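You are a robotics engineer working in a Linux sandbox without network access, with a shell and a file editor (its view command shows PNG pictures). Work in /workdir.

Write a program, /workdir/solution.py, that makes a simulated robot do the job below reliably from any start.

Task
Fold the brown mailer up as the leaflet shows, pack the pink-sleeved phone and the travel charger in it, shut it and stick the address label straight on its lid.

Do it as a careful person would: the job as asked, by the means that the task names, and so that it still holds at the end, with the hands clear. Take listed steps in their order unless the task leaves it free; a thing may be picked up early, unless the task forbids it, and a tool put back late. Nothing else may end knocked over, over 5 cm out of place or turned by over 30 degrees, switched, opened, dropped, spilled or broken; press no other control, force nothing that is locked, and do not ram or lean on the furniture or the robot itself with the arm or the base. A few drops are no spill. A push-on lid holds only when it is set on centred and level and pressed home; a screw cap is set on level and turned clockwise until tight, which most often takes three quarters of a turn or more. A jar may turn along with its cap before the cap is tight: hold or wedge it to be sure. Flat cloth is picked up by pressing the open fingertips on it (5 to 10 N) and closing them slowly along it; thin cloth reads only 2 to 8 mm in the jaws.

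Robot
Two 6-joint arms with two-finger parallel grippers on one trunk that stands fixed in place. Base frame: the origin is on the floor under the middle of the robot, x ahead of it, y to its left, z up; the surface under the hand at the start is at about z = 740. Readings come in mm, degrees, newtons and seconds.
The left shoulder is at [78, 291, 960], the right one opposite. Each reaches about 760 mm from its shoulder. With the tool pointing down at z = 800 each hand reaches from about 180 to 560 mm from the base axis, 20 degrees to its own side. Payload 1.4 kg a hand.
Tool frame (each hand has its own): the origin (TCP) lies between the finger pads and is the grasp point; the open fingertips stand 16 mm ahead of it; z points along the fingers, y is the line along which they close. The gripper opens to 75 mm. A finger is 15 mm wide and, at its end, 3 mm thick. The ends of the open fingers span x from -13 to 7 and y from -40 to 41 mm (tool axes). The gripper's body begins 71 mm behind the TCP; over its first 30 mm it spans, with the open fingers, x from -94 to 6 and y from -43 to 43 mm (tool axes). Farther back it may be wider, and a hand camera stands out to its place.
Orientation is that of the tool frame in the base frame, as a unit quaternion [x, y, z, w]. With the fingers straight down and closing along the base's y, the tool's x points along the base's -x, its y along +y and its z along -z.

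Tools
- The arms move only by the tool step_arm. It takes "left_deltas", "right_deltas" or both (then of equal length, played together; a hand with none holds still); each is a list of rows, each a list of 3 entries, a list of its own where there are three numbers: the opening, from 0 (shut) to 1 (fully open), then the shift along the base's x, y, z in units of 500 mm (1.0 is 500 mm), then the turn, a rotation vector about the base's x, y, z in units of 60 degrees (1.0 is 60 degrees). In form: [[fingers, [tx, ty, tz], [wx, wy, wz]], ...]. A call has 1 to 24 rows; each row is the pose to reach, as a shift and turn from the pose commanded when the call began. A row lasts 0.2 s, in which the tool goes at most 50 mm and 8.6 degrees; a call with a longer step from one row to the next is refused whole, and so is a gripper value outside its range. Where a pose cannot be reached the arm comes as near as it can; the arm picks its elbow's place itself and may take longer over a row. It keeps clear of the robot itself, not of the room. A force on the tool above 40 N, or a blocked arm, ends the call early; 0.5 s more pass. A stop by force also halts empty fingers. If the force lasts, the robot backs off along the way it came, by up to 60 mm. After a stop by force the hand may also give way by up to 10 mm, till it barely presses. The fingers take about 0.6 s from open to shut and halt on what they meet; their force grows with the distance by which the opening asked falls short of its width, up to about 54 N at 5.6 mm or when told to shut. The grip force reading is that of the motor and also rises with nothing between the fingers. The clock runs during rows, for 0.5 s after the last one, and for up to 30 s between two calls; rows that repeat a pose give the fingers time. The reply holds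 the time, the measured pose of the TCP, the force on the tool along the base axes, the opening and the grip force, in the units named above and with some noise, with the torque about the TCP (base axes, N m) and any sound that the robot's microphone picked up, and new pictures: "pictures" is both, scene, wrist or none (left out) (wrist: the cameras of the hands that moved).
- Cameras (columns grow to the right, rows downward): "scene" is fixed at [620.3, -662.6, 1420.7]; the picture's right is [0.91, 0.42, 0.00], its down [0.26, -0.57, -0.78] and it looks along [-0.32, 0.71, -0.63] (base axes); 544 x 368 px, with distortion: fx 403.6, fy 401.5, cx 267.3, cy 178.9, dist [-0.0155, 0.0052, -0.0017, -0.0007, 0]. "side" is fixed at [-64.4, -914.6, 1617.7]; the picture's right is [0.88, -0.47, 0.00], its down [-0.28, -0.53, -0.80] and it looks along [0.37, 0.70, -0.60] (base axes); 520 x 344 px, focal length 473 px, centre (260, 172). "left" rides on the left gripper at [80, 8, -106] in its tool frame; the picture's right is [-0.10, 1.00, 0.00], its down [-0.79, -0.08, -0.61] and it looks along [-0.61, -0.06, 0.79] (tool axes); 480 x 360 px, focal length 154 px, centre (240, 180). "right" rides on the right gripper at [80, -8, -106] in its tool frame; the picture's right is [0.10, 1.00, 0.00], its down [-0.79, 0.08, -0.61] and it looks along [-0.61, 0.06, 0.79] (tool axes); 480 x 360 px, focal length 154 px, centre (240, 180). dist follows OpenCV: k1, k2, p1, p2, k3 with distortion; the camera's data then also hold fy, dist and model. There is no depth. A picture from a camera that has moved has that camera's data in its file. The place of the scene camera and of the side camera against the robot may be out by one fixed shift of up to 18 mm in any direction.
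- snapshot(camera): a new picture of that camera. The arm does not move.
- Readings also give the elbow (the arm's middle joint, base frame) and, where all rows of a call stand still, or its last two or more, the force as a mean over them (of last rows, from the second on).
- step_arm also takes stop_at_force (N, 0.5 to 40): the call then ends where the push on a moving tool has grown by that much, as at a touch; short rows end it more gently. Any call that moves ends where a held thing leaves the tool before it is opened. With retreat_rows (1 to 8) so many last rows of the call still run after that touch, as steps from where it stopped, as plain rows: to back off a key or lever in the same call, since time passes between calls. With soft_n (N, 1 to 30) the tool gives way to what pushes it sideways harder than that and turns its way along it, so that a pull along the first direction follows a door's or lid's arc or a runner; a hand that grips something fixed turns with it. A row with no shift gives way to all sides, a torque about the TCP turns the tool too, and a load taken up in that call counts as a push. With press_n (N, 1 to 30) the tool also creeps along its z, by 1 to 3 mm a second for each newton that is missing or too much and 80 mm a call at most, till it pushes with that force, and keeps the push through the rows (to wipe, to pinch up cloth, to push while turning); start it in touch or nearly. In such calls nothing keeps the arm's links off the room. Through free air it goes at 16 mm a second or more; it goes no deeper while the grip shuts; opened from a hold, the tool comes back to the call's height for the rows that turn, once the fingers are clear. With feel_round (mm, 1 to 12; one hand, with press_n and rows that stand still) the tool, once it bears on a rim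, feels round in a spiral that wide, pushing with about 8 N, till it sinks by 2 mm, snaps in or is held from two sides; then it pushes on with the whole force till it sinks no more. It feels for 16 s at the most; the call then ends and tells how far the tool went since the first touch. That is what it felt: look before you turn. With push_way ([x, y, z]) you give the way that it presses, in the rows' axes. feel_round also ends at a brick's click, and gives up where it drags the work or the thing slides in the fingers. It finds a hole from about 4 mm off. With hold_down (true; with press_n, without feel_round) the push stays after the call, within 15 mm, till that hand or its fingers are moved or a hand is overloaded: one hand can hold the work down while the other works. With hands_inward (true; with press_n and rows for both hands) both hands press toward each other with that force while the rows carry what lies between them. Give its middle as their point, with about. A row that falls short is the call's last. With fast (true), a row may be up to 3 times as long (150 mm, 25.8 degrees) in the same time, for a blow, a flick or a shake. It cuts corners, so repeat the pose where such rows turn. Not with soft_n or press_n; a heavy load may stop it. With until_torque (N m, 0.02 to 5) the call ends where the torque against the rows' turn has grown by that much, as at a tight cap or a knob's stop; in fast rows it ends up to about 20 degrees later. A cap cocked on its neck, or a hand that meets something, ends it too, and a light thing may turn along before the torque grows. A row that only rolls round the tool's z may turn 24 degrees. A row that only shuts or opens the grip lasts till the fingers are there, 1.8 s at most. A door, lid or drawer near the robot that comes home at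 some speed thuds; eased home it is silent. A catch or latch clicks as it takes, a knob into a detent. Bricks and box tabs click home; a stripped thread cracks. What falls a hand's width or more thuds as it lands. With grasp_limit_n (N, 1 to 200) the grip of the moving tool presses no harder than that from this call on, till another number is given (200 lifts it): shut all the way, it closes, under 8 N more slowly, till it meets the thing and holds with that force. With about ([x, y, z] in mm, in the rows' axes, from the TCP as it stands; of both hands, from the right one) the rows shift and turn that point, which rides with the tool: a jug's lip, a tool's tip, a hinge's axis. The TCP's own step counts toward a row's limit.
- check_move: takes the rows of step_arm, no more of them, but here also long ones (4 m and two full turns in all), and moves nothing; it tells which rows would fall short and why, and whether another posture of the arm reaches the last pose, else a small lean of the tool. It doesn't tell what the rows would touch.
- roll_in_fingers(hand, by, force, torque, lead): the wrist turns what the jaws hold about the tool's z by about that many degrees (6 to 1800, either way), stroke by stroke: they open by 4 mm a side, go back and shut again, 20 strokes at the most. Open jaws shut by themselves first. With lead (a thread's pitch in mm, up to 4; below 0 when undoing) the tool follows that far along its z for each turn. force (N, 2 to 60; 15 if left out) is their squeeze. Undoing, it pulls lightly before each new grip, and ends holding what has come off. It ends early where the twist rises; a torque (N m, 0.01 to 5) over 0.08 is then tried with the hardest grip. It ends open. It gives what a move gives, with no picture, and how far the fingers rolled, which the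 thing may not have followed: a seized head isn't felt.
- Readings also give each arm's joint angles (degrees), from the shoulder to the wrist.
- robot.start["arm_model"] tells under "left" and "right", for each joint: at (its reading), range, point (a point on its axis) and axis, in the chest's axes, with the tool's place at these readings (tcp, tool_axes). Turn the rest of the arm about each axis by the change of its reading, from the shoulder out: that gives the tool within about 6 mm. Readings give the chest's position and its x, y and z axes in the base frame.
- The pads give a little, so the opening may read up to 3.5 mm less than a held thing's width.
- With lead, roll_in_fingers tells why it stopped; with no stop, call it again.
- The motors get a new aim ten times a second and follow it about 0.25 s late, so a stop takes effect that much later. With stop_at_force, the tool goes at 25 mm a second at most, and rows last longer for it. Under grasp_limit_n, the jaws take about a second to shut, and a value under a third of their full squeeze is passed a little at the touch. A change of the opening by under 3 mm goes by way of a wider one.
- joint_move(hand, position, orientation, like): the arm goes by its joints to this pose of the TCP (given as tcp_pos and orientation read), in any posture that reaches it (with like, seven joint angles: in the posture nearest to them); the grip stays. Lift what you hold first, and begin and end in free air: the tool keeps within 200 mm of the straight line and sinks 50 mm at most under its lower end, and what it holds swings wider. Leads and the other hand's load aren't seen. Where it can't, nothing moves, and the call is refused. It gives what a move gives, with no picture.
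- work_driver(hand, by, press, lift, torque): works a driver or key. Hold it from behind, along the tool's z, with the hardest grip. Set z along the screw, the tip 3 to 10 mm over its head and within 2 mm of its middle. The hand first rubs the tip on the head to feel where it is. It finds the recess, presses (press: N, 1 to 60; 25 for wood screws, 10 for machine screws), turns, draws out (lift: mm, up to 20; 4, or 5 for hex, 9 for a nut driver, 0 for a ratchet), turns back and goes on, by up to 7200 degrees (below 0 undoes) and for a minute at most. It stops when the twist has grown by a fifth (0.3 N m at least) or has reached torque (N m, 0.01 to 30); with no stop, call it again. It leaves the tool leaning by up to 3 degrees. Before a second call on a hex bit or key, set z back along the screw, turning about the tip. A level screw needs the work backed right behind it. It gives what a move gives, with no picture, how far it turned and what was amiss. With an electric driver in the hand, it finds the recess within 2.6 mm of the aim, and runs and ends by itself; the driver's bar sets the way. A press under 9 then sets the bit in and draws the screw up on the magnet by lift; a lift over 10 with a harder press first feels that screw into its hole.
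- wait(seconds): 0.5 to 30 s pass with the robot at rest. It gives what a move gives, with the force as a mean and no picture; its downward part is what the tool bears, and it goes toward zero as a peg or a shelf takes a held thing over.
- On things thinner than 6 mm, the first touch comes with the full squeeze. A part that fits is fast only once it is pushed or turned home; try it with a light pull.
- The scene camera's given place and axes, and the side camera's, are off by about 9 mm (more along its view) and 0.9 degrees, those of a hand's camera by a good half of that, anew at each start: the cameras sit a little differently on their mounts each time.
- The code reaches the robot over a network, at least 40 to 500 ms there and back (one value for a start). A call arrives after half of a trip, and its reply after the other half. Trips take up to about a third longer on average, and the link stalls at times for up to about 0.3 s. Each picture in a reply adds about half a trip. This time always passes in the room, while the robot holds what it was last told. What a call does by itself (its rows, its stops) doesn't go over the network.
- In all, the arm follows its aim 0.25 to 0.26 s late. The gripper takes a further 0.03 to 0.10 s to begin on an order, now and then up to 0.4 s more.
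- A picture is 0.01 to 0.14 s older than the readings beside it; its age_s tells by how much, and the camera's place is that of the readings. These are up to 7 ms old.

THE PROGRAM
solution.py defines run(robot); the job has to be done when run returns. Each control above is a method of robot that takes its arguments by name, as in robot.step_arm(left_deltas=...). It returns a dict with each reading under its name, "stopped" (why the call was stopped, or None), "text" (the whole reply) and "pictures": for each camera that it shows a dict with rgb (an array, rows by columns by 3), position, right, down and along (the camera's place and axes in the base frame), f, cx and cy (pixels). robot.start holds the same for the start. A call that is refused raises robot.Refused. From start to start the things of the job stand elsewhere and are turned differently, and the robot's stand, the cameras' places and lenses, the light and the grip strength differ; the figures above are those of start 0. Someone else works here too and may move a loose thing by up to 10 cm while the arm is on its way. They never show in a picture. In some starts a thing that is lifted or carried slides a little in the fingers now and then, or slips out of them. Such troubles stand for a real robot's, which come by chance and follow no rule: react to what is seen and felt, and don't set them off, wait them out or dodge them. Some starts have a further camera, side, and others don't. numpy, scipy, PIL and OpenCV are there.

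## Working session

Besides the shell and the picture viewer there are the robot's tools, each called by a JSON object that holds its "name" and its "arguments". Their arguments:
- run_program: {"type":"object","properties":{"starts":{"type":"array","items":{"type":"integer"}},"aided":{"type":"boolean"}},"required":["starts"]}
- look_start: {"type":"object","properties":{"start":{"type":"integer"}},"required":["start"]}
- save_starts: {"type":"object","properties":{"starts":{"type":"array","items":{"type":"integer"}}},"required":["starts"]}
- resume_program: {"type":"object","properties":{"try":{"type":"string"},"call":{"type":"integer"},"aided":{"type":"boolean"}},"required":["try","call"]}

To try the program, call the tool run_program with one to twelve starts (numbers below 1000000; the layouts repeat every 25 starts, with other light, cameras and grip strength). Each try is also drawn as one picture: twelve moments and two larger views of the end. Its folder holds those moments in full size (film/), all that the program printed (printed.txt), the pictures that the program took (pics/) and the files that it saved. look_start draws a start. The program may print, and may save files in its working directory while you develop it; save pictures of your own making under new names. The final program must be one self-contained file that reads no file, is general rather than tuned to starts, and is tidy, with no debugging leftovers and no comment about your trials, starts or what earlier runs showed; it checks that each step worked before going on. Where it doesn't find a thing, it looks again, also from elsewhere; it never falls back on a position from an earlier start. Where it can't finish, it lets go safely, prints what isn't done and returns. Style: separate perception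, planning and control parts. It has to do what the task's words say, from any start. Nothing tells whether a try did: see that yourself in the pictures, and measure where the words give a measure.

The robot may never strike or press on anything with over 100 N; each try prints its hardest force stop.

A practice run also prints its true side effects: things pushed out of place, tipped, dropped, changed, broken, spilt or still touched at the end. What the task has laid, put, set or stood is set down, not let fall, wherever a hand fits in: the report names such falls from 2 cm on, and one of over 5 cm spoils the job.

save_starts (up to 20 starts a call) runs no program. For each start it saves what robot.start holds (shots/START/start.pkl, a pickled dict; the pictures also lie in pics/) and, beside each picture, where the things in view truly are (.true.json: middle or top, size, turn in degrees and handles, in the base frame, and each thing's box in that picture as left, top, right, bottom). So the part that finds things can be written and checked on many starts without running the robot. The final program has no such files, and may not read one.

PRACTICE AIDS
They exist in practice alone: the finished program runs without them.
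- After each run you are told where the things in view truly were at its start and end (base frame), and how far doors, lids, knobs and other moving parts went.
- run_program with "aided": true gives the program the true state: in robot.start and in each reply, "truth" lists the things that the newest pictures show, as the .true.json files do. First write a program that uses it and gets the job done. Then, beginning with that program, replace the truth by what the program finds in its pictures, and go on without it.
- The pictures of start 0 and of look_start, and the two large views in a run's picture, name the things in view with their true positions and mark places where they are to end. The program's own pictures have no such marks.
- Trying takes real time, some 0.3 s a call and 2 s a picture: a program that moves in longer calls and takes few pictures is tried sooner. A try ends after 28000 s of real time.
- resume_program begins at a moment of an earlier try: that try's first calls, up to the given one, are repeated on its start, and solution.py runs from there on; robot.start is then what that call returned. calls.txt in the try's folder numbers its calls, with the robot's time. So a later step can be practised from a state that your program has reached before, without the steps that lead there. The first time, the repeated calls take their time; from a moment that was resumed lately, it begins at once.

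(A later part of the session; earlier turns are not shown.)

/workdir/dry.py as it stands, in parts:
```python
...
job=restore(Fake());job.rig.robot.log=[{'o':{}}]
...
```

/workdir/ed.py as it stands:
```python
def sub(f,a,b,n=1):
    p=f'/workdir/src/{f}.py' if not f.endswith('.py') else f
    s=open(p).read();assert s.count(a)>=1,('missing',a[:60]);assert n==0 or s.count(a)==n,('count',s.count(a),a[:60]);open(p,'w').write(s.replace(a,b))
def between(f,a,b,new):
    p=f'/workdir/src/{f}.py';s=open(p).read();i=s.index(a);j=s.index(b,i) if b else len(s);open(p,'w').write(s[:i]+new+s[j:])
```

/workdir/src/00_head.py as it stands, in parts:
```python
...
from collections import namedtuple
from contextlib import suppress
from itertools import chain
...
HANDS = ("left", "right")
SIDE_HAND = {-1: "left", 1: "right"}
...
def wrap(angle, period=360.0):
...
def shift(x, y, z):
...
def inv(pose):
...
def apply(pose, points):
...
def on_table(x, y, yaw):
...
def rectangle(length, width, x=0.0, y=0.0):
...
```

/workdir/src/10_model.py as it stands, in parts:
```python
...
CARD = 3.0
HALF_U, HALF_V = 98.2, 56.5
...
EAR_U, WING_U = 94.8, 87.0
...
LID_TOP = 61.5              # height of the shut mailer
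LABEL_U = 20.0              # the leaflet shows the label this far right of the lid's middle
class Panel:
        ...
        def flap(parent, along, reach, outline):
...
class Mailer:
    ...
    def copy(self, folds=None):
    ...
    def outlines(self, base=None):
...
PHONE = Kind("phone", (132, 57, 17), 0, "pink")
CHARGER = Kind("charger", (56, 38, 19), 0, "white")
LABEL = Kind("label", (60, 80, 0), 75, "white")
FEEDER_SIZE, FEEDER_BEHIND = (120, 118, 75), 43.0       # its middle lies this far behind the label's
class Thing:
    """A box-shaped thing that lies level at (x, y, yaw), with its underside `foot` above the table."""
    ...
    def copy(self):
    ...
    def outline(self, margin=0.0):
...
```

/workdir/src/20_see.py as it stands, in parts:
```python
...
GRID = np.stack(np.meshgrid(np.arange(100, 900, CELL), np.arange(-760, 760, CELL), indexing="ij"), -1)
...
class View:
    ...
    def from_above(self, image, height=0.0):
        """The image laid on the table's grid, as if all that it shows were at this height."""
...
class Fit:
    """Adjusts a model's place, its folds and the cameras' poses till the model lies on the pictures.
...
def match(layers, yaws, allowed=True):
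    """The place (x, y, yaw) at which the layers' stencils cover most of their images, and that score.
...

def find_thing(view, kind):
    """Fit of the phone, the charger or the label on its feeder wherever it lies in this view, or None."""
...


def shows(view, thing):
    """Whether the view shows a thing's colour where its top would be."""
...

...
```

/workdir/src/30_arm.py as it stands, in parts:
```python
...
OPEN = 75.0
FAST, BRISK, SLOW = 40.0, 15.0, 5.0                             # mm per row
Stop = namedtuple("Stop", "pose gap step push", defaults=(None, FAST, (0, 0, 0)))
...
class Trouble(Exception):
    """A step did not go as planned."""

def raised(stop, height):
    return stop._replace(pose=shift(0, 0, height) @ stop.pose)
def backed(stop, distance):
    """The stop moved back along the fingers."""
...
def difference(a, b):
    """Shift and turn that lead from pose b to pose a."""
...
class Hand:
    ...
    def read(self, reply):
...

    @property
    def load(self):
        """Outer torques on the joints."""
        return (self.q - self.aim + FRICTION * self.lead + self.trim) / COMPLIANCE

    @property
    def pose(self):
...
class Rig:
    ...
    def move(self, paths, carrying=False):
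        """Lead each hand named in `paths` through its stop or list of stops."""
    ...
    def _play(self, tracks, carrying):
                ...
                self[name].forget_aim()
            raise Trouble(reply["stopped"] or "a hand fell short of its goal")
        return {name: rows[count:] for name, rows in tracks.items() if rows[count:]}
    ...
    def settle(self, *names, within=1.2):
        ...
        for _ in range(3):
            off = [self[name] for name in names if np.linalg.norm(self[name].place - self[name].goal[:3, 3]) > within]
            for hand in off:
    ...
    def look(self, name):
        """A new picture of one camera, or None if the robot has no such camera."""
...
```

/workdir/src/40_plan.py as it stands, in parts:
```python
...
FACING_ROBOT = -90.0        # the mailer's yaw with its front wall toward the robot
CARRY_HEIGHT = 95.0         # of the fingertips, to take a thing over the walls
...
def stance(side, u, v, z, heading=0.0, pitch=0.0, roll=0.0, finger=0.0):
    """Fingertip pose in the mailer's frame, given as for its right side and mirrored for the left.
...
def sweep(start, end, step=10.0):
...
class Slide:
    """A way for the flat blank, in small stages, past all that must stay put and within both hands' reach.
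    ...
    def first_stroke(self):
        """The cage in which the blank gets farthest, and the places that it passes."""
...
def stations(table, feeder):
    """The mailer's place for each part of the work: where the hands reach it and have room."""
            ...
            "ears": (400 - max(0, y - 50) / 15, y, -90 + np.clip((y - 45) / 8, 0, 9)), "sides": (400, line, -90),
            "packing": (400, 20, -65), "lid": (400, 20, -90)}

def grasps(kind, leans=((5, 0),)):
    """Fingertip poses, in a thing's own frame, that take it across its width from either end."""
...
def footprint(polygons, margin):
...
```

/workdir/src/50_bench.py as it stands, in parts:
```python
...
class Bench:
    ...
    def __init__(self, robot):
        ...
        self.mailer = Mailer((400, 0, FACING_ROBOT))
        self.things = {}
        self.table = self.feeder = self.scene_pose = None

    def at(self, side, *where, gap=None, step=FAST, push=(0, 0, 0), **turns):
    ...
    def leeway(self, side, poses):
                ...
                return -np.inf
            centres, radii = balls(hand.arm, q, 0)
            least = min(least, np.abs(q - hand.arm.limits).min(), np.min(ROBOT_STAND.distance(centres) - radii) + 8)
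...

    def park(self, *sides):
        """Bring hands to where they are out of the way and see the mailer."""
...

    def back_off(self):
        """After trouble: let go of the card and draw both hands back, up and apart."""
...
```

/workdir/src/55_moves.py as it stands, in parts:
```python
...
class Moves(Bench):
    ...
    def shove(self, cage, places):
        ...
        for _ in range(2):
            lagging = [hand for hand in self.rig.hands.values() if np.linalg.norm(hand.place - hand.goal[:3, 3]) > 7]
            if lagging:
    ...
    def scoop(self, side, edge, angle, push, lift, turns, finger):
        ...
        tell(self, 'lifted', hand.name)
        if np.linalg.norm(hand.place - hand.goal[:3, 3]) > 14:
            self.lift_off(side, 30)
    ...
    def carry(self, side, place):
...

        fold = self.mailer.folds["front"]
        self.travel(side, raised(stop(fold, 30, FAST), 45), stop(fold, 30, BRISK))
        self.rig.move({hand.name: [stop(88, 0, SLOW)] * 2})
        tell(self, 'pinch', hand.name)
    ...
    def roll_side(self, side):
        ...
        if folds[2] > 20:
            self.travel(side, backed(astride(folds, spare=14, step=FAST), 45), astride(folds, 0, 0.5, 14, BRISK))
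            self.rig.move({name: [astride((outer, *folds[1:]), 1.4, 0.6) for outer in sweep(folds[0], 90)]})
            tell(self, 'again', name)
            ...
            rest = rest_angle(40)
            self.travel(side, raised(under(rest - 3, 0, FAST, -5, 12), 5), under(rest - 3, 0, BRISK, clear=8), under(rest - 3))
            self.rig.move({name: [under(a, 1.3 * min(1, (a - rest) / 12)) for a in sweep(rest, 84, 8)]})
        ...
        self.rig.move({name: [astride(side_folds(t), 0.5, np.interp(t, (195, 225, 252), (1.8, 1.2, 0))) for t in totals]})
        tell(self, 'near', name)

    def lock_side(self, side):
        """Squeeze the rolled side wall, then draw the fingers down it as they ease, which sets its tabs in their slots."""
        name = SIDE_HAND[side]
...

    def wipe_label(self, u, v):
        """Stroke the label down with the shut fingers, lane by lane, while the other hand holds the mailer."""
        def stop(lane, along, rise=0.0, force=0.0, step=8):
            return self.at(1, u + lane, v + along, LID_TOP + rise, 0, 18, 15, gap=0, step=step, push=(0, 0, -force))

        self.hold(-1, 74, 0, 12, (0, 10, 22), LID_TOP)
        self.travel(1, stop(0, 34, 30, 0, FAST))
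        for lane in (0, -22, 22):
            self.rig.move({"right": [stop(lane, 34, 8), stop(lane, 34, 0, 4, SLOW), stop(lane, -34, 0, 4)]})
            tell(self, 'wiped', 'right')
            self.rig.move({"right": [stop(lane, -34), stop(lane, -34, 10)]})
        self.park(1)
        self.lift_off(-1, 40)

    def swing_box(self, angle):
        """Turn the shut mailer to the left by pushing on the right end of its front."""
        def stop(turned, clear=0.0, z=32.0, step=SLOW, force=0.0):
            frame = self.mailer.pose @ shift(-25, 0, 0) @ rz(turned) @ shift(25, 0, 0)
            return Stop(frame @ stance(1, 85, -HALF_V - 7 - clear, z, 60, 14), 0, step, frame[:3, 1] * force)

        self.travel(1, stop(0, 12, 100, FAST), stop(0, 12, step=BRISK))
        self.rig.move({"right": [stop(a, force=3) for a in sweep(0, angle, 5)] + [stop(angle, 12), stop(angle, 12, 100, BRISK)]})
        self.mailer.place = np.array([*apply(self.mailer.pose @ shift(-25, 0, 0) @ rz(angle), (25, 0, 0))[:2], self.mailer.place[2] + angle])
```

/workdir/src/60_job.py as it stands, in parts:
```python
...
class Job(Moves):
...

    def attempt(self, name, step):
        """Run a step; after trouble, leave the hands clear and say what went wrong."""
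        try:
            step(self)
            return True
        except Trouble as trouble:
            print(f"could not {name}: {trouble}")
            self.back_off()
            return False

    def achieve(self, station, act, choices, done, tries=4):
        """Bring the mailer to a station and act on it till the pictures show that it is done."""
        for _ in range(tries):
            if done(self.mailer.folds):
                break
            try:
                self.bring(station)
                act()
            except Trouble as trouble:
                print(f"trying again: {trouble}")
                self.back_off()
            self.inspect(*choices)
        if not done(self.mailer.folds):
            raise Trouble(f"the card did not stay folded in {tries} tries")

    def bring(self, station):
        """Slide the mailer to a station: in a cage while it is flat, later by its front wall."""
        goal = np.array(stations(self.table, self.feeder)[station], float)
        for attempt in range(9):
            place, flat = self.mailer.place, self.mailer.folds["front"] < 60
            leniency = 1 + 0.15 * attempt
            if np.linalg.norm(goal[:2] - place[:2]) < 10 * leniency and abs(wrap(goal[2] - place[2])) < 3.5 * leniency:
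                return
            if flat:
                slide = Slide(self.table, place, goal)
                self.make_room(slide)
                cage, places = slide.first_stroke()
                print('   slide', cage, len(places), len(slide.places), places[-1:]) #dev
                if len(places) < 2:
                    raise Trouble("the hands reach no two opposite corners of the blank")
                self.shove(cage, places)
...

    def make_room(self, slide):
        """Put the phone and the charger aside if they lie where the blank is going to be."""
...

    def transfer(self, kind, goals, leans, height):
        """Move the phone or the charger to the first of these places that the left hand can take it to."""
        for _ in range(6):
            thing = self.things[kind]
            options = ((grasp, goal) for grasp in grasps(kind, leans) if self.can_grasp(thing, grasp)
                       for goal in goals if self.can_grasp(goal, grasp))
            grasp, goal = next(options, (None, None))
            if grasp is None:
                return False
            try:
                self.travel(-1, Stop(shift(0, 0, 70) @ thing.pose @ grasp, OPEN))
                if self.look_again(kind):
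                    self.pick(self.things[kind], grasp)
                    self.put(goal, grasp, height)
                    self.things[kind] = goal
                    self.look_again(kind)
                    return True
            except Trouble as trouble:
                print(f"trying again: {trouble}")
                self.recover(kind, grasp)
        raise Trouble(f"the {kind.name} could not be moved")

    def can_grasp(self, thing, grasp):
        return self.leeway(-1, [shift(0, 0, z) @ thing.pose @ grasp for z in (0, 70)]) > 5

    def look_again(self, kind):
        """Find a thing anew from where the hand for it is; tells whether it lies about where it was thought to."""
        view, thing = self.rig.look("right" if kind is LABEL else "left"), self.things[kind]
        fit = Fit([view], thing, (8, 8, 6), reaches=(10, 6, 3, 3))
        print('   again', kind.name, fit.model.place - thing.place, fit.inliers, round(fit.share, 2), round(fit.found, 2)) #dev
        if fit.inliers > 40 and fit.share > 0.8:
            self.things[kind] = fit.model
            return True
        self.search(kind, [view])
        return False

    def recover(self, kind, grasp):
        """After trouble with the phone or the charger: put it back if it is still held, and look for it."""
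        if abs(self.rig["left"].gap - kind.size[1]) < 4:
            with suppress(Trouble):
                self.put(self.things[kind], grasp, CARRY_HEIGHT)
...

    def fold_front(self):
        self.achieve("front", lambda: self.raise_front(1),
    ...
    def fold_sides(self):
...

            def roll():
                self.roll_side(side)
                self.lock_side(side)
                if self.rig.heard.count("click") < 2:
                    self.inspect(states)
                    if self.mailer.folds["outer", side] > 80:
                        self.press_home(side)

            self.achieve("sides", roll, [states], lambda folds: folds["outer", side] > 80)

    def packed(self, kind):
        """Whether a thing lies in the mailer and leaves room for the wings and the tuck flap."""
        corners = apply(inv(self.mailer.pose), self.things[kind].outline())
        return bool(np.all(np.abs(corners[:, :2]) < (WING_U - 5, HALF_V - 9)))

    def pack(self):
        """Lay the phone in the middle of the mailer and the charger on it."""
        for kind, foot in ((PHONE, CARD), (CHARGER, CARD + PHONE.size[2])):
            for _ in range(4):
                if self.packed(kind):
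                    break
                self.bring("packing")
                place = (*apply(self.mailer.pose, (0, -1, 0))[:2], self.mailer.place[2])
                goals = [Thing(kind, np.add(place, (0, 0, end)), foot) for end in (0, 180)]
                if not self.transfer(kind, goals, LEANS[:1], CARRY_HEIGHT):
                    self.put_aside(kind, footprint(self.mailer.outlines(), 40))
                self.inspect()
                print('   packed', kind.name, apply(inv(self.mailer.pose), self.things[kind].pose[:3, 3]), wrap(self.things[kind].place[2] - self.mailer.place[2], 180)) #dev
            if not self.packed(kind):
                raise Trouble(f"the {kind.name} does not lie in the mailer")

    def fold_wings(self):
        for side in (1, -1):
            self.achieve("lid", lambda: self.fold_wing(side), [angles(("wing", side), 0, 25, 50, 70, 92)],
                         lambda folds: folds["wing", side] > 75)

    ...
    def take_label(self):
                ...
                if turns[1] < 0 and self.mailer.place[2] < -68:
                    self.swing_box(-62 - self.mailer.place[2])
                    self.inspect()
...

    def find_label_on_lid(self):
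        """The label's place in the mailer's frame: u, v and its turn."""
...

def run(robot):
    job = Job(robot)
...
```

```bash
cd /workdir && cp -r src src_bak5 && python3 - <<'EOF'
from ed import *
# --- planning
sub('40_plan','"lid": (400, 20, -90)}','"lid": (404, 20, -90)}')
# --- perception: things inside the mailer
between('20_see','def find_thing(view, kind):','def shows(view, thing):','''def find_thing(view, kind, foot=None):
    """Fit of the phone, the charger or the label on its feeder wherever it lies in this view, or None."""
    height = (foot or kind.foot) + kind.size[2]
    body = [rectangle(*kind.size[:2])]
    if kind is LABEL:
        feeder = [rectangle(20, 100, side * 48, FEEDER_BEHIND) for side in (-1, 1)] + [rectangle(110, 50, 0, 72)]
        layers = [(view.from_above(view.white, height), body, 3), (view.from_above(view.dark, height), feeder, 0)]
    elif foot:
        inside, around = (view.pale, view.card) if kind is PHONE else (view.white, view.card + view.pink)
        layers = [(view.from_above(inside - around, height), body, 2)]
    else:
        layers = [(view.from_above(getattr(view, kind.colour) - view.mat, height), body, 4)]
    place, score = match(layers, range(-180, 180 if kind is LABEL else 0, 10), GRID[..., 0] < 720)
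    fit = Fit([view], Thing(kind, place, foot), (12, 12, 8), reaches=(8, 5, 3, 3))
    fit.score = score #dev
    return fit if score > (0.8 if kind is PHONE else 1.2) and fit.inliers > 50 else None


''')
# --- bench
sub('50_bench','centres, radii = balls(hand.arm, q, 0)','centres, radii = balls(hand.arm, q, OPEN)')
between('50_bench','    def park(self, *sides):','    def back_off(self):','''    def park(self, *sides, y=None):
        """Bring hands to where they see the mailer and are out of its way, as it lies or once it lies at y."""
        y = np.clip(self.mailer.place[1] if y is None else y, -60, 170)
        for side in sides:
            pose = on_table(400, y, FACING_ROBOT) @ stance(side, 210, -40, 150, 10, 5, 10)
            hand = self.rig[SIDE_HAND[side]]
            if hand.astray or np.abs(difference(pose, hand.goal)).max() > 20:
                self.travel(side, Stop(pose))

''')
# --- moves
sub('55_moves','''        fold = self.mailer.folds["front"]
        self.travel(side, raised(stop(fold, 30, FAST), 45)''','''        fold = self.mailer.folds["front"]
        self.park(-side, y=side * max(side * place[1], side * self.mailer.place[1]))
        self.travel(side, raised(stop(fold, 30, FAST), 45)''')
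sub('55_moves','raised(under(rest - 3, 0, FAST, -5, 12), 5)','raised(under(rest - 3, 0, FAST, -5, 12), 15)')
sub('55_moves','''self.travel(side, backed(astride(folds, spare=14, step=FAST), 45), astride(folds, 0, 0.5, 14, BRISK))
            self.rig.move({name: [astride((outer, *folds[1:]), 1.4, 0.6) for outer in sweep(folds[0], 90)]})''','''self.travel(side, backed(astride(folds, spare=OPEN, step=FAST), 45), astride(folds, 0, 0.5, OPEN, BRISK))
            self.rig.move({name: [astride((outer, *folds[1:]), 1.4, 1.0, OPEN) for outer in sweep(folds[0], 90)]})''')
sub('55_moves','''        tell(self, 'near', name)
''','''        tell(self, 'near', name)
        if self.rig[name].lag > 22:
            raise Trouble("the side wall does not stand between the fingers")
''')
sub('30_arm','''    @property
    def force(self):''','''    @property
    def lag(self):
        return np.linalg.norm(self.place - self.goal[:3, 3])

    @property
    def force(self):''')
sub('30_arm','if np.linalg.norm(self[name].place - self[name].goal[:3, 3]) > within]','if self[name].lag > within]')
sub('55_moves','if np.linalg.norm(hand.place - hand.goal[:3, 3]) > 7]','if hand.lag > 7]')
sub('55_moves','if np.linalg.norm(hand.place - hand.goal[:3, 3]) > 14:','if hand.lag > 14:')
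s=open('src/55_moves.py').read();i=s.index('    def wipe_label(self')
open('src/55_moves.py','w').write(s[:i]+'''    def wipe_label(self, u, v):
        """Stroke the label down with the shut fingers, lane by lane, while the other hand holds the mailer."""
        def stop(lane, along, rise=0.0, force=0.0, drag=0.0, step=8):
            return self.at(1, u + lane, v + along, LID_TOP + rise, 0, 20, 15, gap=0, step=step, push=(0, -drag, -force))

        self.hold(-1, 74, 0, 12, (0, 10, 22), LID_TOP)
        self.travel(1, stop(0, 34, 30, step=FAST))
        for lane in (0, -24, 20):
            self.rig.move({"right": [stop(lane, 34, 8), stop(lane, 34, -1, 3.5, step=4), stop(lane, 24, -1, 3.5, 2), stop(lane, -34, -1, 3.5, 2)]})
            tell(self, 'wiped', 'right')
            self.rig.move({"right": [stop(lane, -34), stop(lane, -34, 10)]})
        self.park(1)
        self.lift_off(-1, 40)

    def swing_box(self, place):
        """Turn the shut mailer to the left between two fingertips, one at its front and one at its back."""
        start = self.mailer.place.copy()

        def stop(side, share, clear=0.0, z=32.0, step=SLOW, force=0.0):
            frame = on_table(*(start + share * (place - start)))
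            return Stop(frame @ stance(side, 80, -side * (HALF_V + 7 + clear), z, 75 - 15 * side, 14), 0, step, frame[:3, 1] * side * force)

        for side in SIDE_HAND:
            self.travel(side, stop(side, 0, 12, 100, FAST), stop(side, 0, 12, step=BRISK))
        self.rig.move({name: [stop(side, 0)] + [stop(side, share, step=8, force=1.8) for share in np.linspace(0.1, 1, 10)]
                       for side, name in SIDE_HAND.items()})
        tell(self, 'swung', *HANDS)
        self.rig.move({name: [stop(side, 1, 12), stop(side, 1, 12, 100, BRISK)] for side, name in SIDE_HAND.items()})
        self.mailer.place = place
''')
# --- job
between('60_job','    def attempt(self, name, step):','    def make_room(self, slide):','''    def attempt(self, name, step):
        """Run a step; after trouble, leave the hands clear and say what went wrong."""
        try:
            step(self)
            return True
        except Trouble as trouble:
            print(f"could not {name}: {trouble}")
            self.back_off()
            if self.table:
                with suppress(Trouble):
                    self.inspect()
            return False

    @contextmanager
    def trying(self):
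        """Guards a move that may be tried again: after trouble the hands are drawn clear."""
        try:
            yield
        except Trouble as trouble:
            print(f"trying again: {trouble}")
            self.back_off()

    def achieve(self, station, act, choices, done, tries=4):
        """Bring the mailer to a station and act on it till the pictures show that it is done."""
        for _ in range(tries):
            if done(self.mailer.folds):
                break
            self.bring(station)
            with self.trying():
                act()
            self.inspect(*choices)
        if not done(self.mailer.folds):
            raise Trouble(f"the card did not stay folded in {tries} tries")

    def bring(self, station):
        """Slide the mailer to a station: in a cage while it is flat, later by its front wall."""
        goal = np.array(stations(self.table, self.feeder)[station], float)
        for attempt in range(9):
            place, flat = self.mailer.place, self.mailer.folds["front"] < 60
            leniency = 1 + 0.15 * attempt
            if np.linalg.norm(goal[:2] - place[:2]) < 10 * leniency and abs(wrap(goal[2] - place[2])) < 3.5 * leniency:
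                return
            with self.trying():
                if flat:
                    self.slide(goal)
                else:
                    self.carry(-1 if goal[1] + place[1] > 150 else 1, goal)
            self.inspect()
        raise Trouble("the mailer does not follow the hands")

    def slide(self, goal):
        slide = Slide(self.table, self.mailer.place, goal)
        self.make_room(slide)
        cage, places = slide.first_stroke()
        print('   slide', cage, len(places), len(slide.places), places[-1:]) #dev
        if len(places) < 2:
            raise Trouble("the hands reach no two opposite corners of the blank")
        self.shove(cage, places)

''')
sub('00_head','from contextlib import suppress','from contextlib import contextmanager, suppress')
between('60_job','    def transfer(self, kind','    def fold_front(self):','''    def transfer(self, kind, goals, leans, height):
        """Move the phone or the charger to the first of these places that the left hand can take it to."""
        for _ in range(6):
            thing = self.things[kind]
            options = ((grasp, goal) for grasp in grasps(kind, leans) if self.can_grasp(thing, grasp)
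                       for goal in goals if self.can_grasp(goal, grasp))
            grasp, goal = next(options, (None, None))
            if grasp is None:
                return False
            try:
                self.park(1)
                self.travel(-1, Stop(shift(0, 0, 70 + 2 * min(thing.foot, 10)) @ thing.pose @ grasp, OPEN))
                if self.look_again(kind):
                    self.pick(self.things[kind], grasp)
                    self.put(goal, grasp, height)
                    self.things[kind] = goal
                    self.look_again(kind)
                    return True
            except Trouble as trouble:
                print(f"trying again: {trouble}")
                if isinstance(trouble, OutOfReach):
                    self.barred.append(self.rig["left"].goal)
                self.recover(kind, grasp)
                if self.packed(kind):
                    return True
        raise Trouble(f"the {kind.name} could not be moved")

    def can_grasp(self, thing, grasp):
        pose = thing.pose @ grasp
        barred = any(np.linalg.norm(difference(pose, other) * (1, 1, 0, 2, 2, 2)) < 16 for other in self.barred)
        return not barred and self.leeway(-1, [shift(0, 0, z) @ pose for z in (0, 70)]) > 5

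    def look_again(self, kind):
        """Find a thing anew from where the hand for it is; tells whether it lies about where it was thought to."""
        view, thing = self.rig.look("right" if kind is LABEL else "left"), self.things[kind]
        fit = Fit([view], thing, (8, 8, 6), reaches=(10, 6, 3, 3))
        print('   again', kind.name, fit.model.place - thing.place, fit.inliers, round(fit.share, 2), round(fit.found, 2)) #dev
        if fit.inliers > 40 and fit.share > (0.6 if self.packed(kind) else 0.8) and shows(view, fit.model):
            self.things[kind] = fit.model
            return True
        self.locate(kind, [view])
        return False

    def locate(self, kind, views=()):
        """Find a thing on the table, or else in the open mailer."""
        try:
            self.search(kind, views)
        except Trouble:
            if kind is LABEL or self.mailer.folds["outer", 1] < 80:
                raise
            self.inspect()
            self.travel(-1, self.at(-1, 0, 0, CARRY_HEIGHT, 90, 5, gap=OPEN))
            view = self.rig.look("left")
            fit = find_thing(view, kind, self.foot_in_mailer(kind))
            if not fit:
                raise
            self.things[kind] = fit.model

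    def recover(self, kind, grasp):
        """After trouble with the phone or the charger: put it back if it is still held, and look for it."""
        if abs(self.rig["left"].gap - kind.size[1]) < 4:
            with suppress(Trouble):
                self.put(self.things[kind], grasp, CARRY_HEIGHT)
        self.back_off()
        self.locate(kind)

''')
between('60_job','    def packed(self, kind):','    def fold_wings(self):','''    def packed(self, kind):
        """Whether a thing lies in the mailer and leaves room for the wings and the tuck flap."""
        corners = apply(inv(self.mailer.pose), self.things[kind].outline())
        return bool(np.all(np.abs(corners[:, :2]) < (WING_U - 5, HALF_V - 7)))

    def foot_in_mailer(self, kind):
        return CARD + PHONE.size[2] * (kind is CHARGER and self.packed(PHONE))

    def pack(self):
        """Lay the phone in the middle of the mailer and the charger on it."""
        for kind in (PHONE, CHARGER):
            for _ in range(4):
                if self.packed(kind):
                    break
                self.bring("packing")
                place = (*apply(self.mailer.pose, (0, -1, 0))[:2], self.mailer.place[2])
                goals = [Thing(kind, np.add(place, (0, 0, end)), self.foot_in_mailer(kind)) for end in (0, 180)]
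                if not self.transfer(kind, goals, LEANS[:1], CARRY_HEIGHT):
                    self.put_aside(kind, footprint(self.mailer.outlines(), 40))
                self.inspect()
                print('   packed', kind.name, apply(inv(self.mailer.pose), self.things[kind].pose[:3, 3]), wrap(self.things[kind].place[2] - self.mailer.place[2], 180)) #dev
            if not self.packed(kind):
                raise Trouble(f"the {kind.name} does not lie in the mailer")

''')
sub('60_job','self.swing_box(-62 - self.mailer.place[2])','self.swing_box(np.array([404.0, 20, -62]))')
sub('30_arm','''def raised(stop, height):''','''class OutOfReach(Trouble):
    """A hand could not get to a pose."""


def raised(stop, height):''')
sub('30_arm','''raise Trouble(reply["stopped"] or "a hand fell short of its goal")''','''raise Trouble(reply["stopped"]) if reply["stopped"] else OutOfReach("a hand fell short of its goal")''')
sub('50_bench','''        self.things = {}
''','''        self.things = {}
        self.barred = []        # fingertip poses that the left hand turned out not to reach
''')
EOF
grep -n "forget_aim" src/30_arm.py
```

```text
154:        self.forget_aim()
163:    def forget_aim(self):
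279:                self[name].forget_aim()
290:            hand.forget_aim()
```

```bash
cd /workdir && python3 - <<'EOF'
from ed import *
sub('50_bench','# fingertip poses that the left hand turned out not to reach','# fingertip poses below which the left hand turned out not to reach')
between('60_job','    def find_label_on_lid(self):','def run(robot):','''    def label_on_lid(self):
        """The label's place in the mailer's frame (u, v and its turn), or None if it is not on the lid."""
        views = self.inspect()
        label = Thing(LABEL, (*apply(self.mailer.pose, (LABEL_U, 0, 0))[:2], self.mailer.place[2]), LID_TOP - 2)
        fit = Fit(views, label, (12, 12, 8), reaches=(12, 7, 4, 3))
        place = (*apply(inv(self.mailer.pose), fit.model.pose[:3, 3])[:2], wrap(fit.model.place[2] - self.mailer.place[2]))
        print('   label on lid', np.array(place), fit.inliers, fit.share) #dev
        return place if fit.inliers > 40 else None

    def place_label(self):
        for _ in range(2):
            with self.trying():
                self.lay_label(self.take_label()[1:])
            if self.label_on_lid():
                return
        raise Trouble("the label is not on the lid")

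    def press_label(self):
        place = self.label_on_lid()
        if place:
            self.wipe_label(*place[:2])
            place = self.label_on_lid()
        if not place or abs(place[2]) > 10:
            raise Trouble("the label does not sit straight on the lid")

    STEPS = [("find the things", Bench.survey), ("fold up the front wall", fold_front), ("fold up the back wall", fold_back),
             ("fold in the ears", fold_ears), ("fold the side walls", fold_sides), ("pack the phone and the charger", pack),
             ("fold the lid's wings", fold_wings), ("shut the lid", shut), ("lay the label on the lid", place_label),
             ("press the label down", press_label)]


''')
sub('60_job','''            def roll():
                self.roll_side(side)
                self.lock_side(side)
                if self.rig.heard.count("click") < 2:
                    self.inspect(states)
                    if self.mailer.folds["outer", side] > 80:
                        self.press_home(side)

            self.achieve("sides", roll, [states], lambda folds: folds["outer", side] > 80)
''','''            def roll():
                self.roll_side(side)
                self.lock_side(side)

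            self.achieve("sides", roll, [states], lambda folds: folds["outer", side] > 80)
            if self.rig.heard.count("click") < 2:
                self.press_home(side)
''')
EOF
sed -n 60,140p dry.py
```

```text
            O=self[HANDS[1-HANDS.index(name)]];T=cKDTree(np.vstack(list(cloud(O.arm,O.arm.solve(O.goal,O.plan)[0],O.opening).values())));res={}
            keep=H.push,H.aim;H.push=np.zeros(3);H.aim=H.arm.solve(H.goal,H.plan)[0];free=H.rows([x._replace(push=(0,0,0)) for x in ([s] if isinstance(s,Stop) else s)])[0];H.push,H.aim=keep
            for i,(q,gap) in enumerate(free):
                C=cloud(H.arm,q,gap);c=clearance(C,job.mailer,SHOW,getattr(job,'ignore',()))
                for k,P in C.items():
                    d=T.query(P)[0].min()
                    if d<SHOW+5: c[k+'/OTHER']=d
                if C['cam'][:,0].mean()<205 and C['cam'][:,2].mean()<880: c['camx']=C['cam'][:,0].mean()
                for k,d in c.items():
                    if d<res.get(k,(1e9,))[0]: res[k]=(d,i)
            if res: print('  ',where,name[0],len(free),' '.join(f'{k}:{d:.0f}@{i}' for k,(d,i) in sorted(res.items(),key=lambda x:x[1])[:7]))
        H.goal,H.push,H.plan,H.lead=end;H.q=H.plan.copy();H.aim,H.opening=rows[-1];H.gap=H.opening
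        if fr.name=='pick' and H.gap==0: H.gap=fr_width()
Rig.move=dmove;Rig.settle=lambda *a,**k:None
Bench.inspect=lambda s,*a:s.park(-1,1);Job.look_again=lambda *a:True;Bench.search=lambda s,k,*a:s.things[k];Rig.anchor=lambda s,n:setattr(s[n],'astray',False);G['shows']=lambda *a:False;Job.find_label_on_lid=lambda s:(20,0,0);Rig.look=lambda *a:None
G['checkpoint']=lambda *a:None;G['DRY']=True
if '-t' not in sys.argv: G['tell']=lambda job,tag,*a,**k:None
job=restore(Fake());job.rig.robot.log=[{'o':{}}]
if __name__=='__main__':
    try: experiment(job,job.rig.robot);print('dry ok')
    except Trouble as e:
        import traceback;print([f'{f.name}:{f.lineno}' for f in traceback.extract_tb(e.__traceback__)],e,[H.plan for H in job.rig.hands.values()])
```

```bash
cd /workdir && sed -i 's/Job.find_label_on_lid=/Job.label_on_lid=/' dry.py && cat > src/x35.py <<'EOF'
def experiment(job,r):
    job.barred=[]
    steps(job,8)
EOF
for s in 5 6 13; do python3 mk.py x35 76_$s 7 && python3 dry.py -c10; done
```

```text
resume 076_start5 419
== lay the label on the lid t=0
   label turns (25, -90, 0) 47.74128200798127
   travel:1300 l 17 fin/back:4@16 fin/lid:6@16 fin/back_earL:7@16 fin/outerL:7@16 fin/topL:8@16 fin/innerL:9@16 fin/wingL:9@16
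   travel:1300 r 13 fin/front:0@12 fin/tuck:4@12 fin/lid:4@12
   swing_box:1993 l 13 fin/back:0@1 fin/lid:0@2 fin/back_earL:0@3 fin/topL:0@3 fin/outerL:0@4 fin/innerL:0@4 fin/wingL:0@5
   swing_box:1993 r 13 fin/front:0@0 fin/lid:0@0 fin/tuck:0@0 fin/front_earR:0@3 fin/outerR:0@3 fin/topR:0@3 fin/innerR:0@4
   swing_box:1996 l 8 fin/lid:0@0 fin/back_earL:0@0 fin/wingL:0@0 fin/outerL:0@0 fin/topL:0@0 fin/innerL:0@0 fin/back:2@2
   swing_box:1996 r 8 fin/lid:0@0 fin/wingR:0@0 fin/outerR:0@0 fin/topR:0@0 fin/innerR:0@0 fin/front_earR:0@1
   lay_label:1961 r 15 fin/lid:2@12
   travel:1300 l 17 fin/lid:0@16
   lay_label:1964 r 4 fin/lid:8@3
   lay_label:1965 r 14 fin/lid:4@6 fin/tuck:5@7
   lift_off:1464 l 3 fin/lid:5@0
== press the label down t=15
   travel:1300 l 20 fin/lid:0@19 fin/wingL:1@19 fin/innerL:6@19 fin/topL:7@19
   wipe_label:1977 r 16 fin/lid:0@5 fin/tuck:9@15
   wipe_label:1979 r 3 fin/lid:5@0
   wipe_label:1977 r 23 fin/lid:0@12 fin/tuck:9@22
   wipe_label:1979 r 3 fin/lid:5@0
   wipe_label:1977 r 24 fin/lid:0@13 fin/tuck:9@23
   wipe_label:1979 r 3 fin/lid:5@0
   lift_off:1464 l 4 fin/lid:7@0
dry ok
resume 076_start6 461
== lay the label on the lid t=0
   label turns (25, -90, 0) 43.12153776901142
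   travel:1300 l 18 fin/back:5@17 fin/outerL:6@17 fin/lid:6@17 fin/back_earL:7@17 fin/topL:8@17 fin/innerL:9@17
   travel:1300 r 14 fin/front:3@13 fin/tuck:5@13 fin/lid:5@13
   swing_box:1993 l 13 fin/back:0@2 fin/lid:0@2 fin/outerL:0@3 fin/topL:0@3 fin/innerL:0@3 fin/back_earL:0@4 fin/wingL:0@5
   swing_box:1993 r 13 fin/front:0@0 fin/lid:0@0 fin/tuck:0@0 fin/outerR:0@3 fin/topR:0@3 fin/innerR:0@3 fin/front_earR:0@4
   swing_box:1996 l 8 fin/lid:0@0 fin/back_earL:0@0 fin/wingL:0@0 fin/outerL:0@0 fin/topL:0@0 fin/innerL:0@0 fin/back:2@2
   swing_box:1996 r 8 fin/lid:0@0 fin/front_earR:0@0 fin/wingR:0@0 fin/outerR:0@0 fin/topR:0@0 fin/innerR:0@0
   lay_label:1961 r 15 fin/lid:6@12
   travel:1300 l 17 fin/lid:1@16
   lay_label:1965 r 14 fin/lid:9@7
   lift_off:1464 l 3 fin/lid:7@0
== press the label down t=17
   travel:1300 l 20 fin/lid:1@19 fin/wingL:3@19 fin/topL:5@19 fin/innerL:5@19
   wipe_label:1977 r 16 fin/lid:0@5
   wipe_label:1979 r 3 fin/lid:9@0
   wipe_label:1977 r 23 fin/lid:0@12
   wipe_label:1979 r 3 fin/lid:9@0
   wipe_label:1977 r 24 fin/lid:0@13
   wipe_label:1979 r 3 fin/lid:9@0
   lift_off:1464 l 4 fin/lid:10@0
dry ok
resume 076_start13 407
== lay the label on the lid t=0
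   label turns (25, -90, 0) 38.710138165333575
   travel:1300 l 17 fin/outerL:6@16 fin/back:6@16 fin/lid:8@16 fin/topL:8@16 fin/back_earL:9@16 fin/innerL:9@16
   travel:1300 r 13 fin/front:3@12 fin/tuck:3@12 fin/lid:4@12
   swing_box:1993 l 13 fin/back:0@2 fin/lid:0@2 fin/outerL:0@3 fin/topL:0@3 fin/innerL:0@3 fin/back_earL:0@4 fin/wingL:0@5
   swing_box:1993 r 13 fin/front:0@0 fin/lid:0@0 fin/tuck:0@0 fin/outerR:0@3 fin/topR:0@3 fin/innerR:0@3 fin/front_earR:0@4
   swing_box:1996 l 8 fin/lid:0@0 fin/back_earL:0@0 fin/wingL:0@0 fin/outerL:0@0 fin/topL:0@0 fin/innerL:0@0 fin/back:2@2
   swing_box:1996 r 8 fin/lid:0@0 fin/front_earR:0@0 fin/wingR:0@0 fin/outerR:0@0 fin/topR:0@0 fin/innerR:0@0
   lay_label:1961 r 15 fin/lid:6@12
   travel:1300 l 17 fin/lid:1@16
   lay_label:1965 r 14 fin/lid:9@7 fin/tuck:10@8
   lift_off:1464 l 3 fin/lid:6@0
== press the label down t=15
   travel:1300 l 20 fin/lid:1@19 fin/wingL:3@19 fin/topL:5@19 fin/innerL:5@19 fin/outerL:10@19
   wipe_label:1977 r 16 fin/lid:0@5
   wipe_label:1979 r 3 fin/lid:9@0
   wipe_label:1977 r 23 fin/lid:0@12
   wipe_label:1979 r 3 fin/lid:9@0
   wipe_label:1977 r 24 fin/lid:0@13
   wipe_label:1979 r 3 fin/lid:9@0
   lift_off:1464 l 4 fin/lid:10@0
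dry ok
```

```bash
cd /workdir && python3 - <<'EOF'
from ed import *
sub('55_moves','z=32.0, step=SLOW, force=0.0):\n            frame = on_table','z=40.0, step=SLOW, force=0.0):\n            frame = on_table')
sub('55_moves','-side * (HALF_V + 7 + clear), z, 75 - 15 * side, 14)','-side * (HALF_V + 7 + clear), z, 90, 14)')
EOF
for s in 5 6 13; do python3 mk.py x35 76_$s 7 && python3 dry.py -c10 -v | head -14; done
```

```text
resume 076_start5 419
== lay the label on the lid t=0
   label turns (25, -90, 0) 47.74128200798127
    travel:1300 left 16 q [ 26.1  46.9  80.   42.3  76.3 -63.6] margin 34.1 3 step 5.0
   travel:1300 l 16 fin/back:6@15 fin/lid:8@15 fin/back_earL:9@15 fin/outerL:9@15 fin/topL:10@15
    travel:1300 right 21 q [ 41.9  28.9 111.6  28.4  78.5 -51.6] margin 34.8 3 step 3.0
    swing_box:1993 left 14 q [ 27.2  34.7 100.8  30.1  79.5 -35.8] margin 46.4 3 step 3.0
   swing_box:1993 l 13 fin/back:0@2 fin/lid:0@2 fin/topL:0@3 fin/innerL:0@3 fin/back_earL:0@4 fin/wingL:0@5 fin/outerL:0@5
    swing_box:1993 right 14 q [ 34.1  36.8  96.3  39.3  75.7 -86.7] margin 31.3 5 step 3.0
   swing_box:1993 r 13 fin/front:0@1 fin/topR:0@3 fin/innerR:0@3 fin/lid:0@3 fin/tuck:0@3 fin/front_earR:0@4 fin/outerR:0@5
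    swing_box:1996 left 8 q [ 24.9  30.5  91.3  41.7  80.7 -38.4] margin 46.3 3 step 3.0
   swing_box:1996 l 7 fin/lid:0@0 fin/back_earL:0@0 fin/wingL:0@0 fin/outerL:0@0 fin/topL:0@0 fin/innerL:0@0 fin/back:5@2
    swing_box:1996 right 8 q [ 34.4  28.3  94.6  52.4  75.4 -85.7] margin 31.7 5 step 3.0
   swing_box:1996 r 7 fin/lid:0@0 fin/front_earR:0@0 fin/wingR:0@0 fin/outerR:0@0 fin/topR:0@0 fin/innerR:0@0 fin/tuck:7@2
    travel:1300 left 8 q [  6.8  14.3 104.6  52.7  78.5  -4.8] margin 35.3 3 step 5.0
resume 076_start6 461
== lay the label on the lid t=0
   label turns (25, -90, 0) 43.12153776901142
    travel:1300 left 17 q [ 26.5  48.4  78.4  49.3  77.4 -64.2] margin 27.3 3 step 5.0
   travel:1300 l 17 fin/back:7@16 fin/lid:8@16 fin/outerL:8@16 fin/back_earL:9@16
    travel:1300 right 21 q [ 42.9  29.3 112.   33.1  78.2 -46.3] margin 29.9 3 step 3.0
    swing_box:1993 left 14 q [ 27.8  36.3  99.4  36.5  80.7 -34.3] margin 39.4 3 step 3.0
   swing_box:1993 l 13 fin/back:0@2 fin/lid:0@2 fin/topL:0@3 fin/outerL:0@4 fin/innerL:0@4 fin/back_earL:0@4 fin/wingL:0@5
    swing_box:1993 right 14 q [ 33.7  37.   97.1  44.5  74.9 -84.5] margin 33.5 5 step 4.0
   swing_box:1993 r 13 fin/front:0@3 fin/outerR:0@3 fin/topR:0@3 fin/lid:0@3 fin/tuck:0@3 fin/innerR:0@3 fin/front_earR:0@4
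    swing_box:1996 left 8 q [ 25.6  31.9  90.   48.   82.  -36.8] margin 40.0 3 step 3.0
   swing_box:1996 l 7 fin/lid:0@0 fin/back_earL:0@0 fin/wingL:0@0 fin/outerL:0@0 fin/topL:0@0 fin/innerL:0@0 fin/back:5@2
    swing_box:1996 right 8 q [ 34.1  28.2  95.8  57.4  74.7 -83.5] margin 30.6 3 step 3.0
   swing_box:1996 r 7 fin/outerR:0@0 fin/topR:0@0 fin/front_earR:0@1 fin/lid:0@0 fin/wingR:0@1 fin/innerR:3@0
    travel:1300 left 8 q [  7.8  15.4 103.9  58.5  79.6  -2.9] margin 29.5 3 step 5.0
resume 076_start13 407
== lay the label on the lid t=0
   label turns (25, -90, 0) 38.710138165333575
    travel:1300 left 16 q [ 26.2  51.3  72.9  50.7  77.3 -65.4] margin 25.9 3 step 5.0
   travel:1300 l 16 fin/back:8@15 fin/outerL:8@15 fin/lid:10@15
    travel:1300 right 21 q [ 42.7  27.5 114.   27.2  78.2 -45.1] margin 35.5 3 step 3.0
    swing_box:1993 left 14 q [ 27.3  38.2  96.   37.   80.5 -37. ] margin 38.1 3 step 3.0
   swing_box:1993 l 13 fin/back:0@2 fin/lid:0@3 fin/topL:0@3 fin/outerL:0@4 fin/innerL:0@4 fin/back_earL:0@4 fin/wingL:0@5
    swing_box:1993 right 14 q [ 34.3  34.7 100.1  37.6  75.1 -81.1] margin 36.9 5 step 3.0
   swing_box:1993 r 13 fin/front:0@2 fin/tuck:0@3 fin/topR:0@3 fin/lid:0@3 fin/outerR:0@4 fin/innerR:0@4 fin/front_earR:0@4
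    swing_box:1996 left 8 q [ 25.1  34.1  86.5  48.3  81.8 -39.5] margin 39.7 3 step 3.0
   swing_box:1996 l 7 fin/lid:0@0 fin/back_earL:0@0 fin/wingL:0@0 fin/outerL:0@0 fin/topL:0@0 fin/innerL:0@0 fin/back:5@2
    swing_box:1996 right 8 q [ 34.9  25.8  98.3  50.9  74.8 -79.8] margin 37.1 3 step 3.0
   swing_box:1996 r 7 fin/lid:0@0 fin/front_earR:0@0 fin/wingR:0@0 fin/outerR:0@0 fin/topR:0@0 fin/innerR:0@0
    travel:1300 left 8 q [  7.7  18.  100.7  58.2  79.5  -5.2] margin 29.8 3 step 5.0
```

```bash
cd /workdir && python3 mk.py x31
```

```text
(no output)
```

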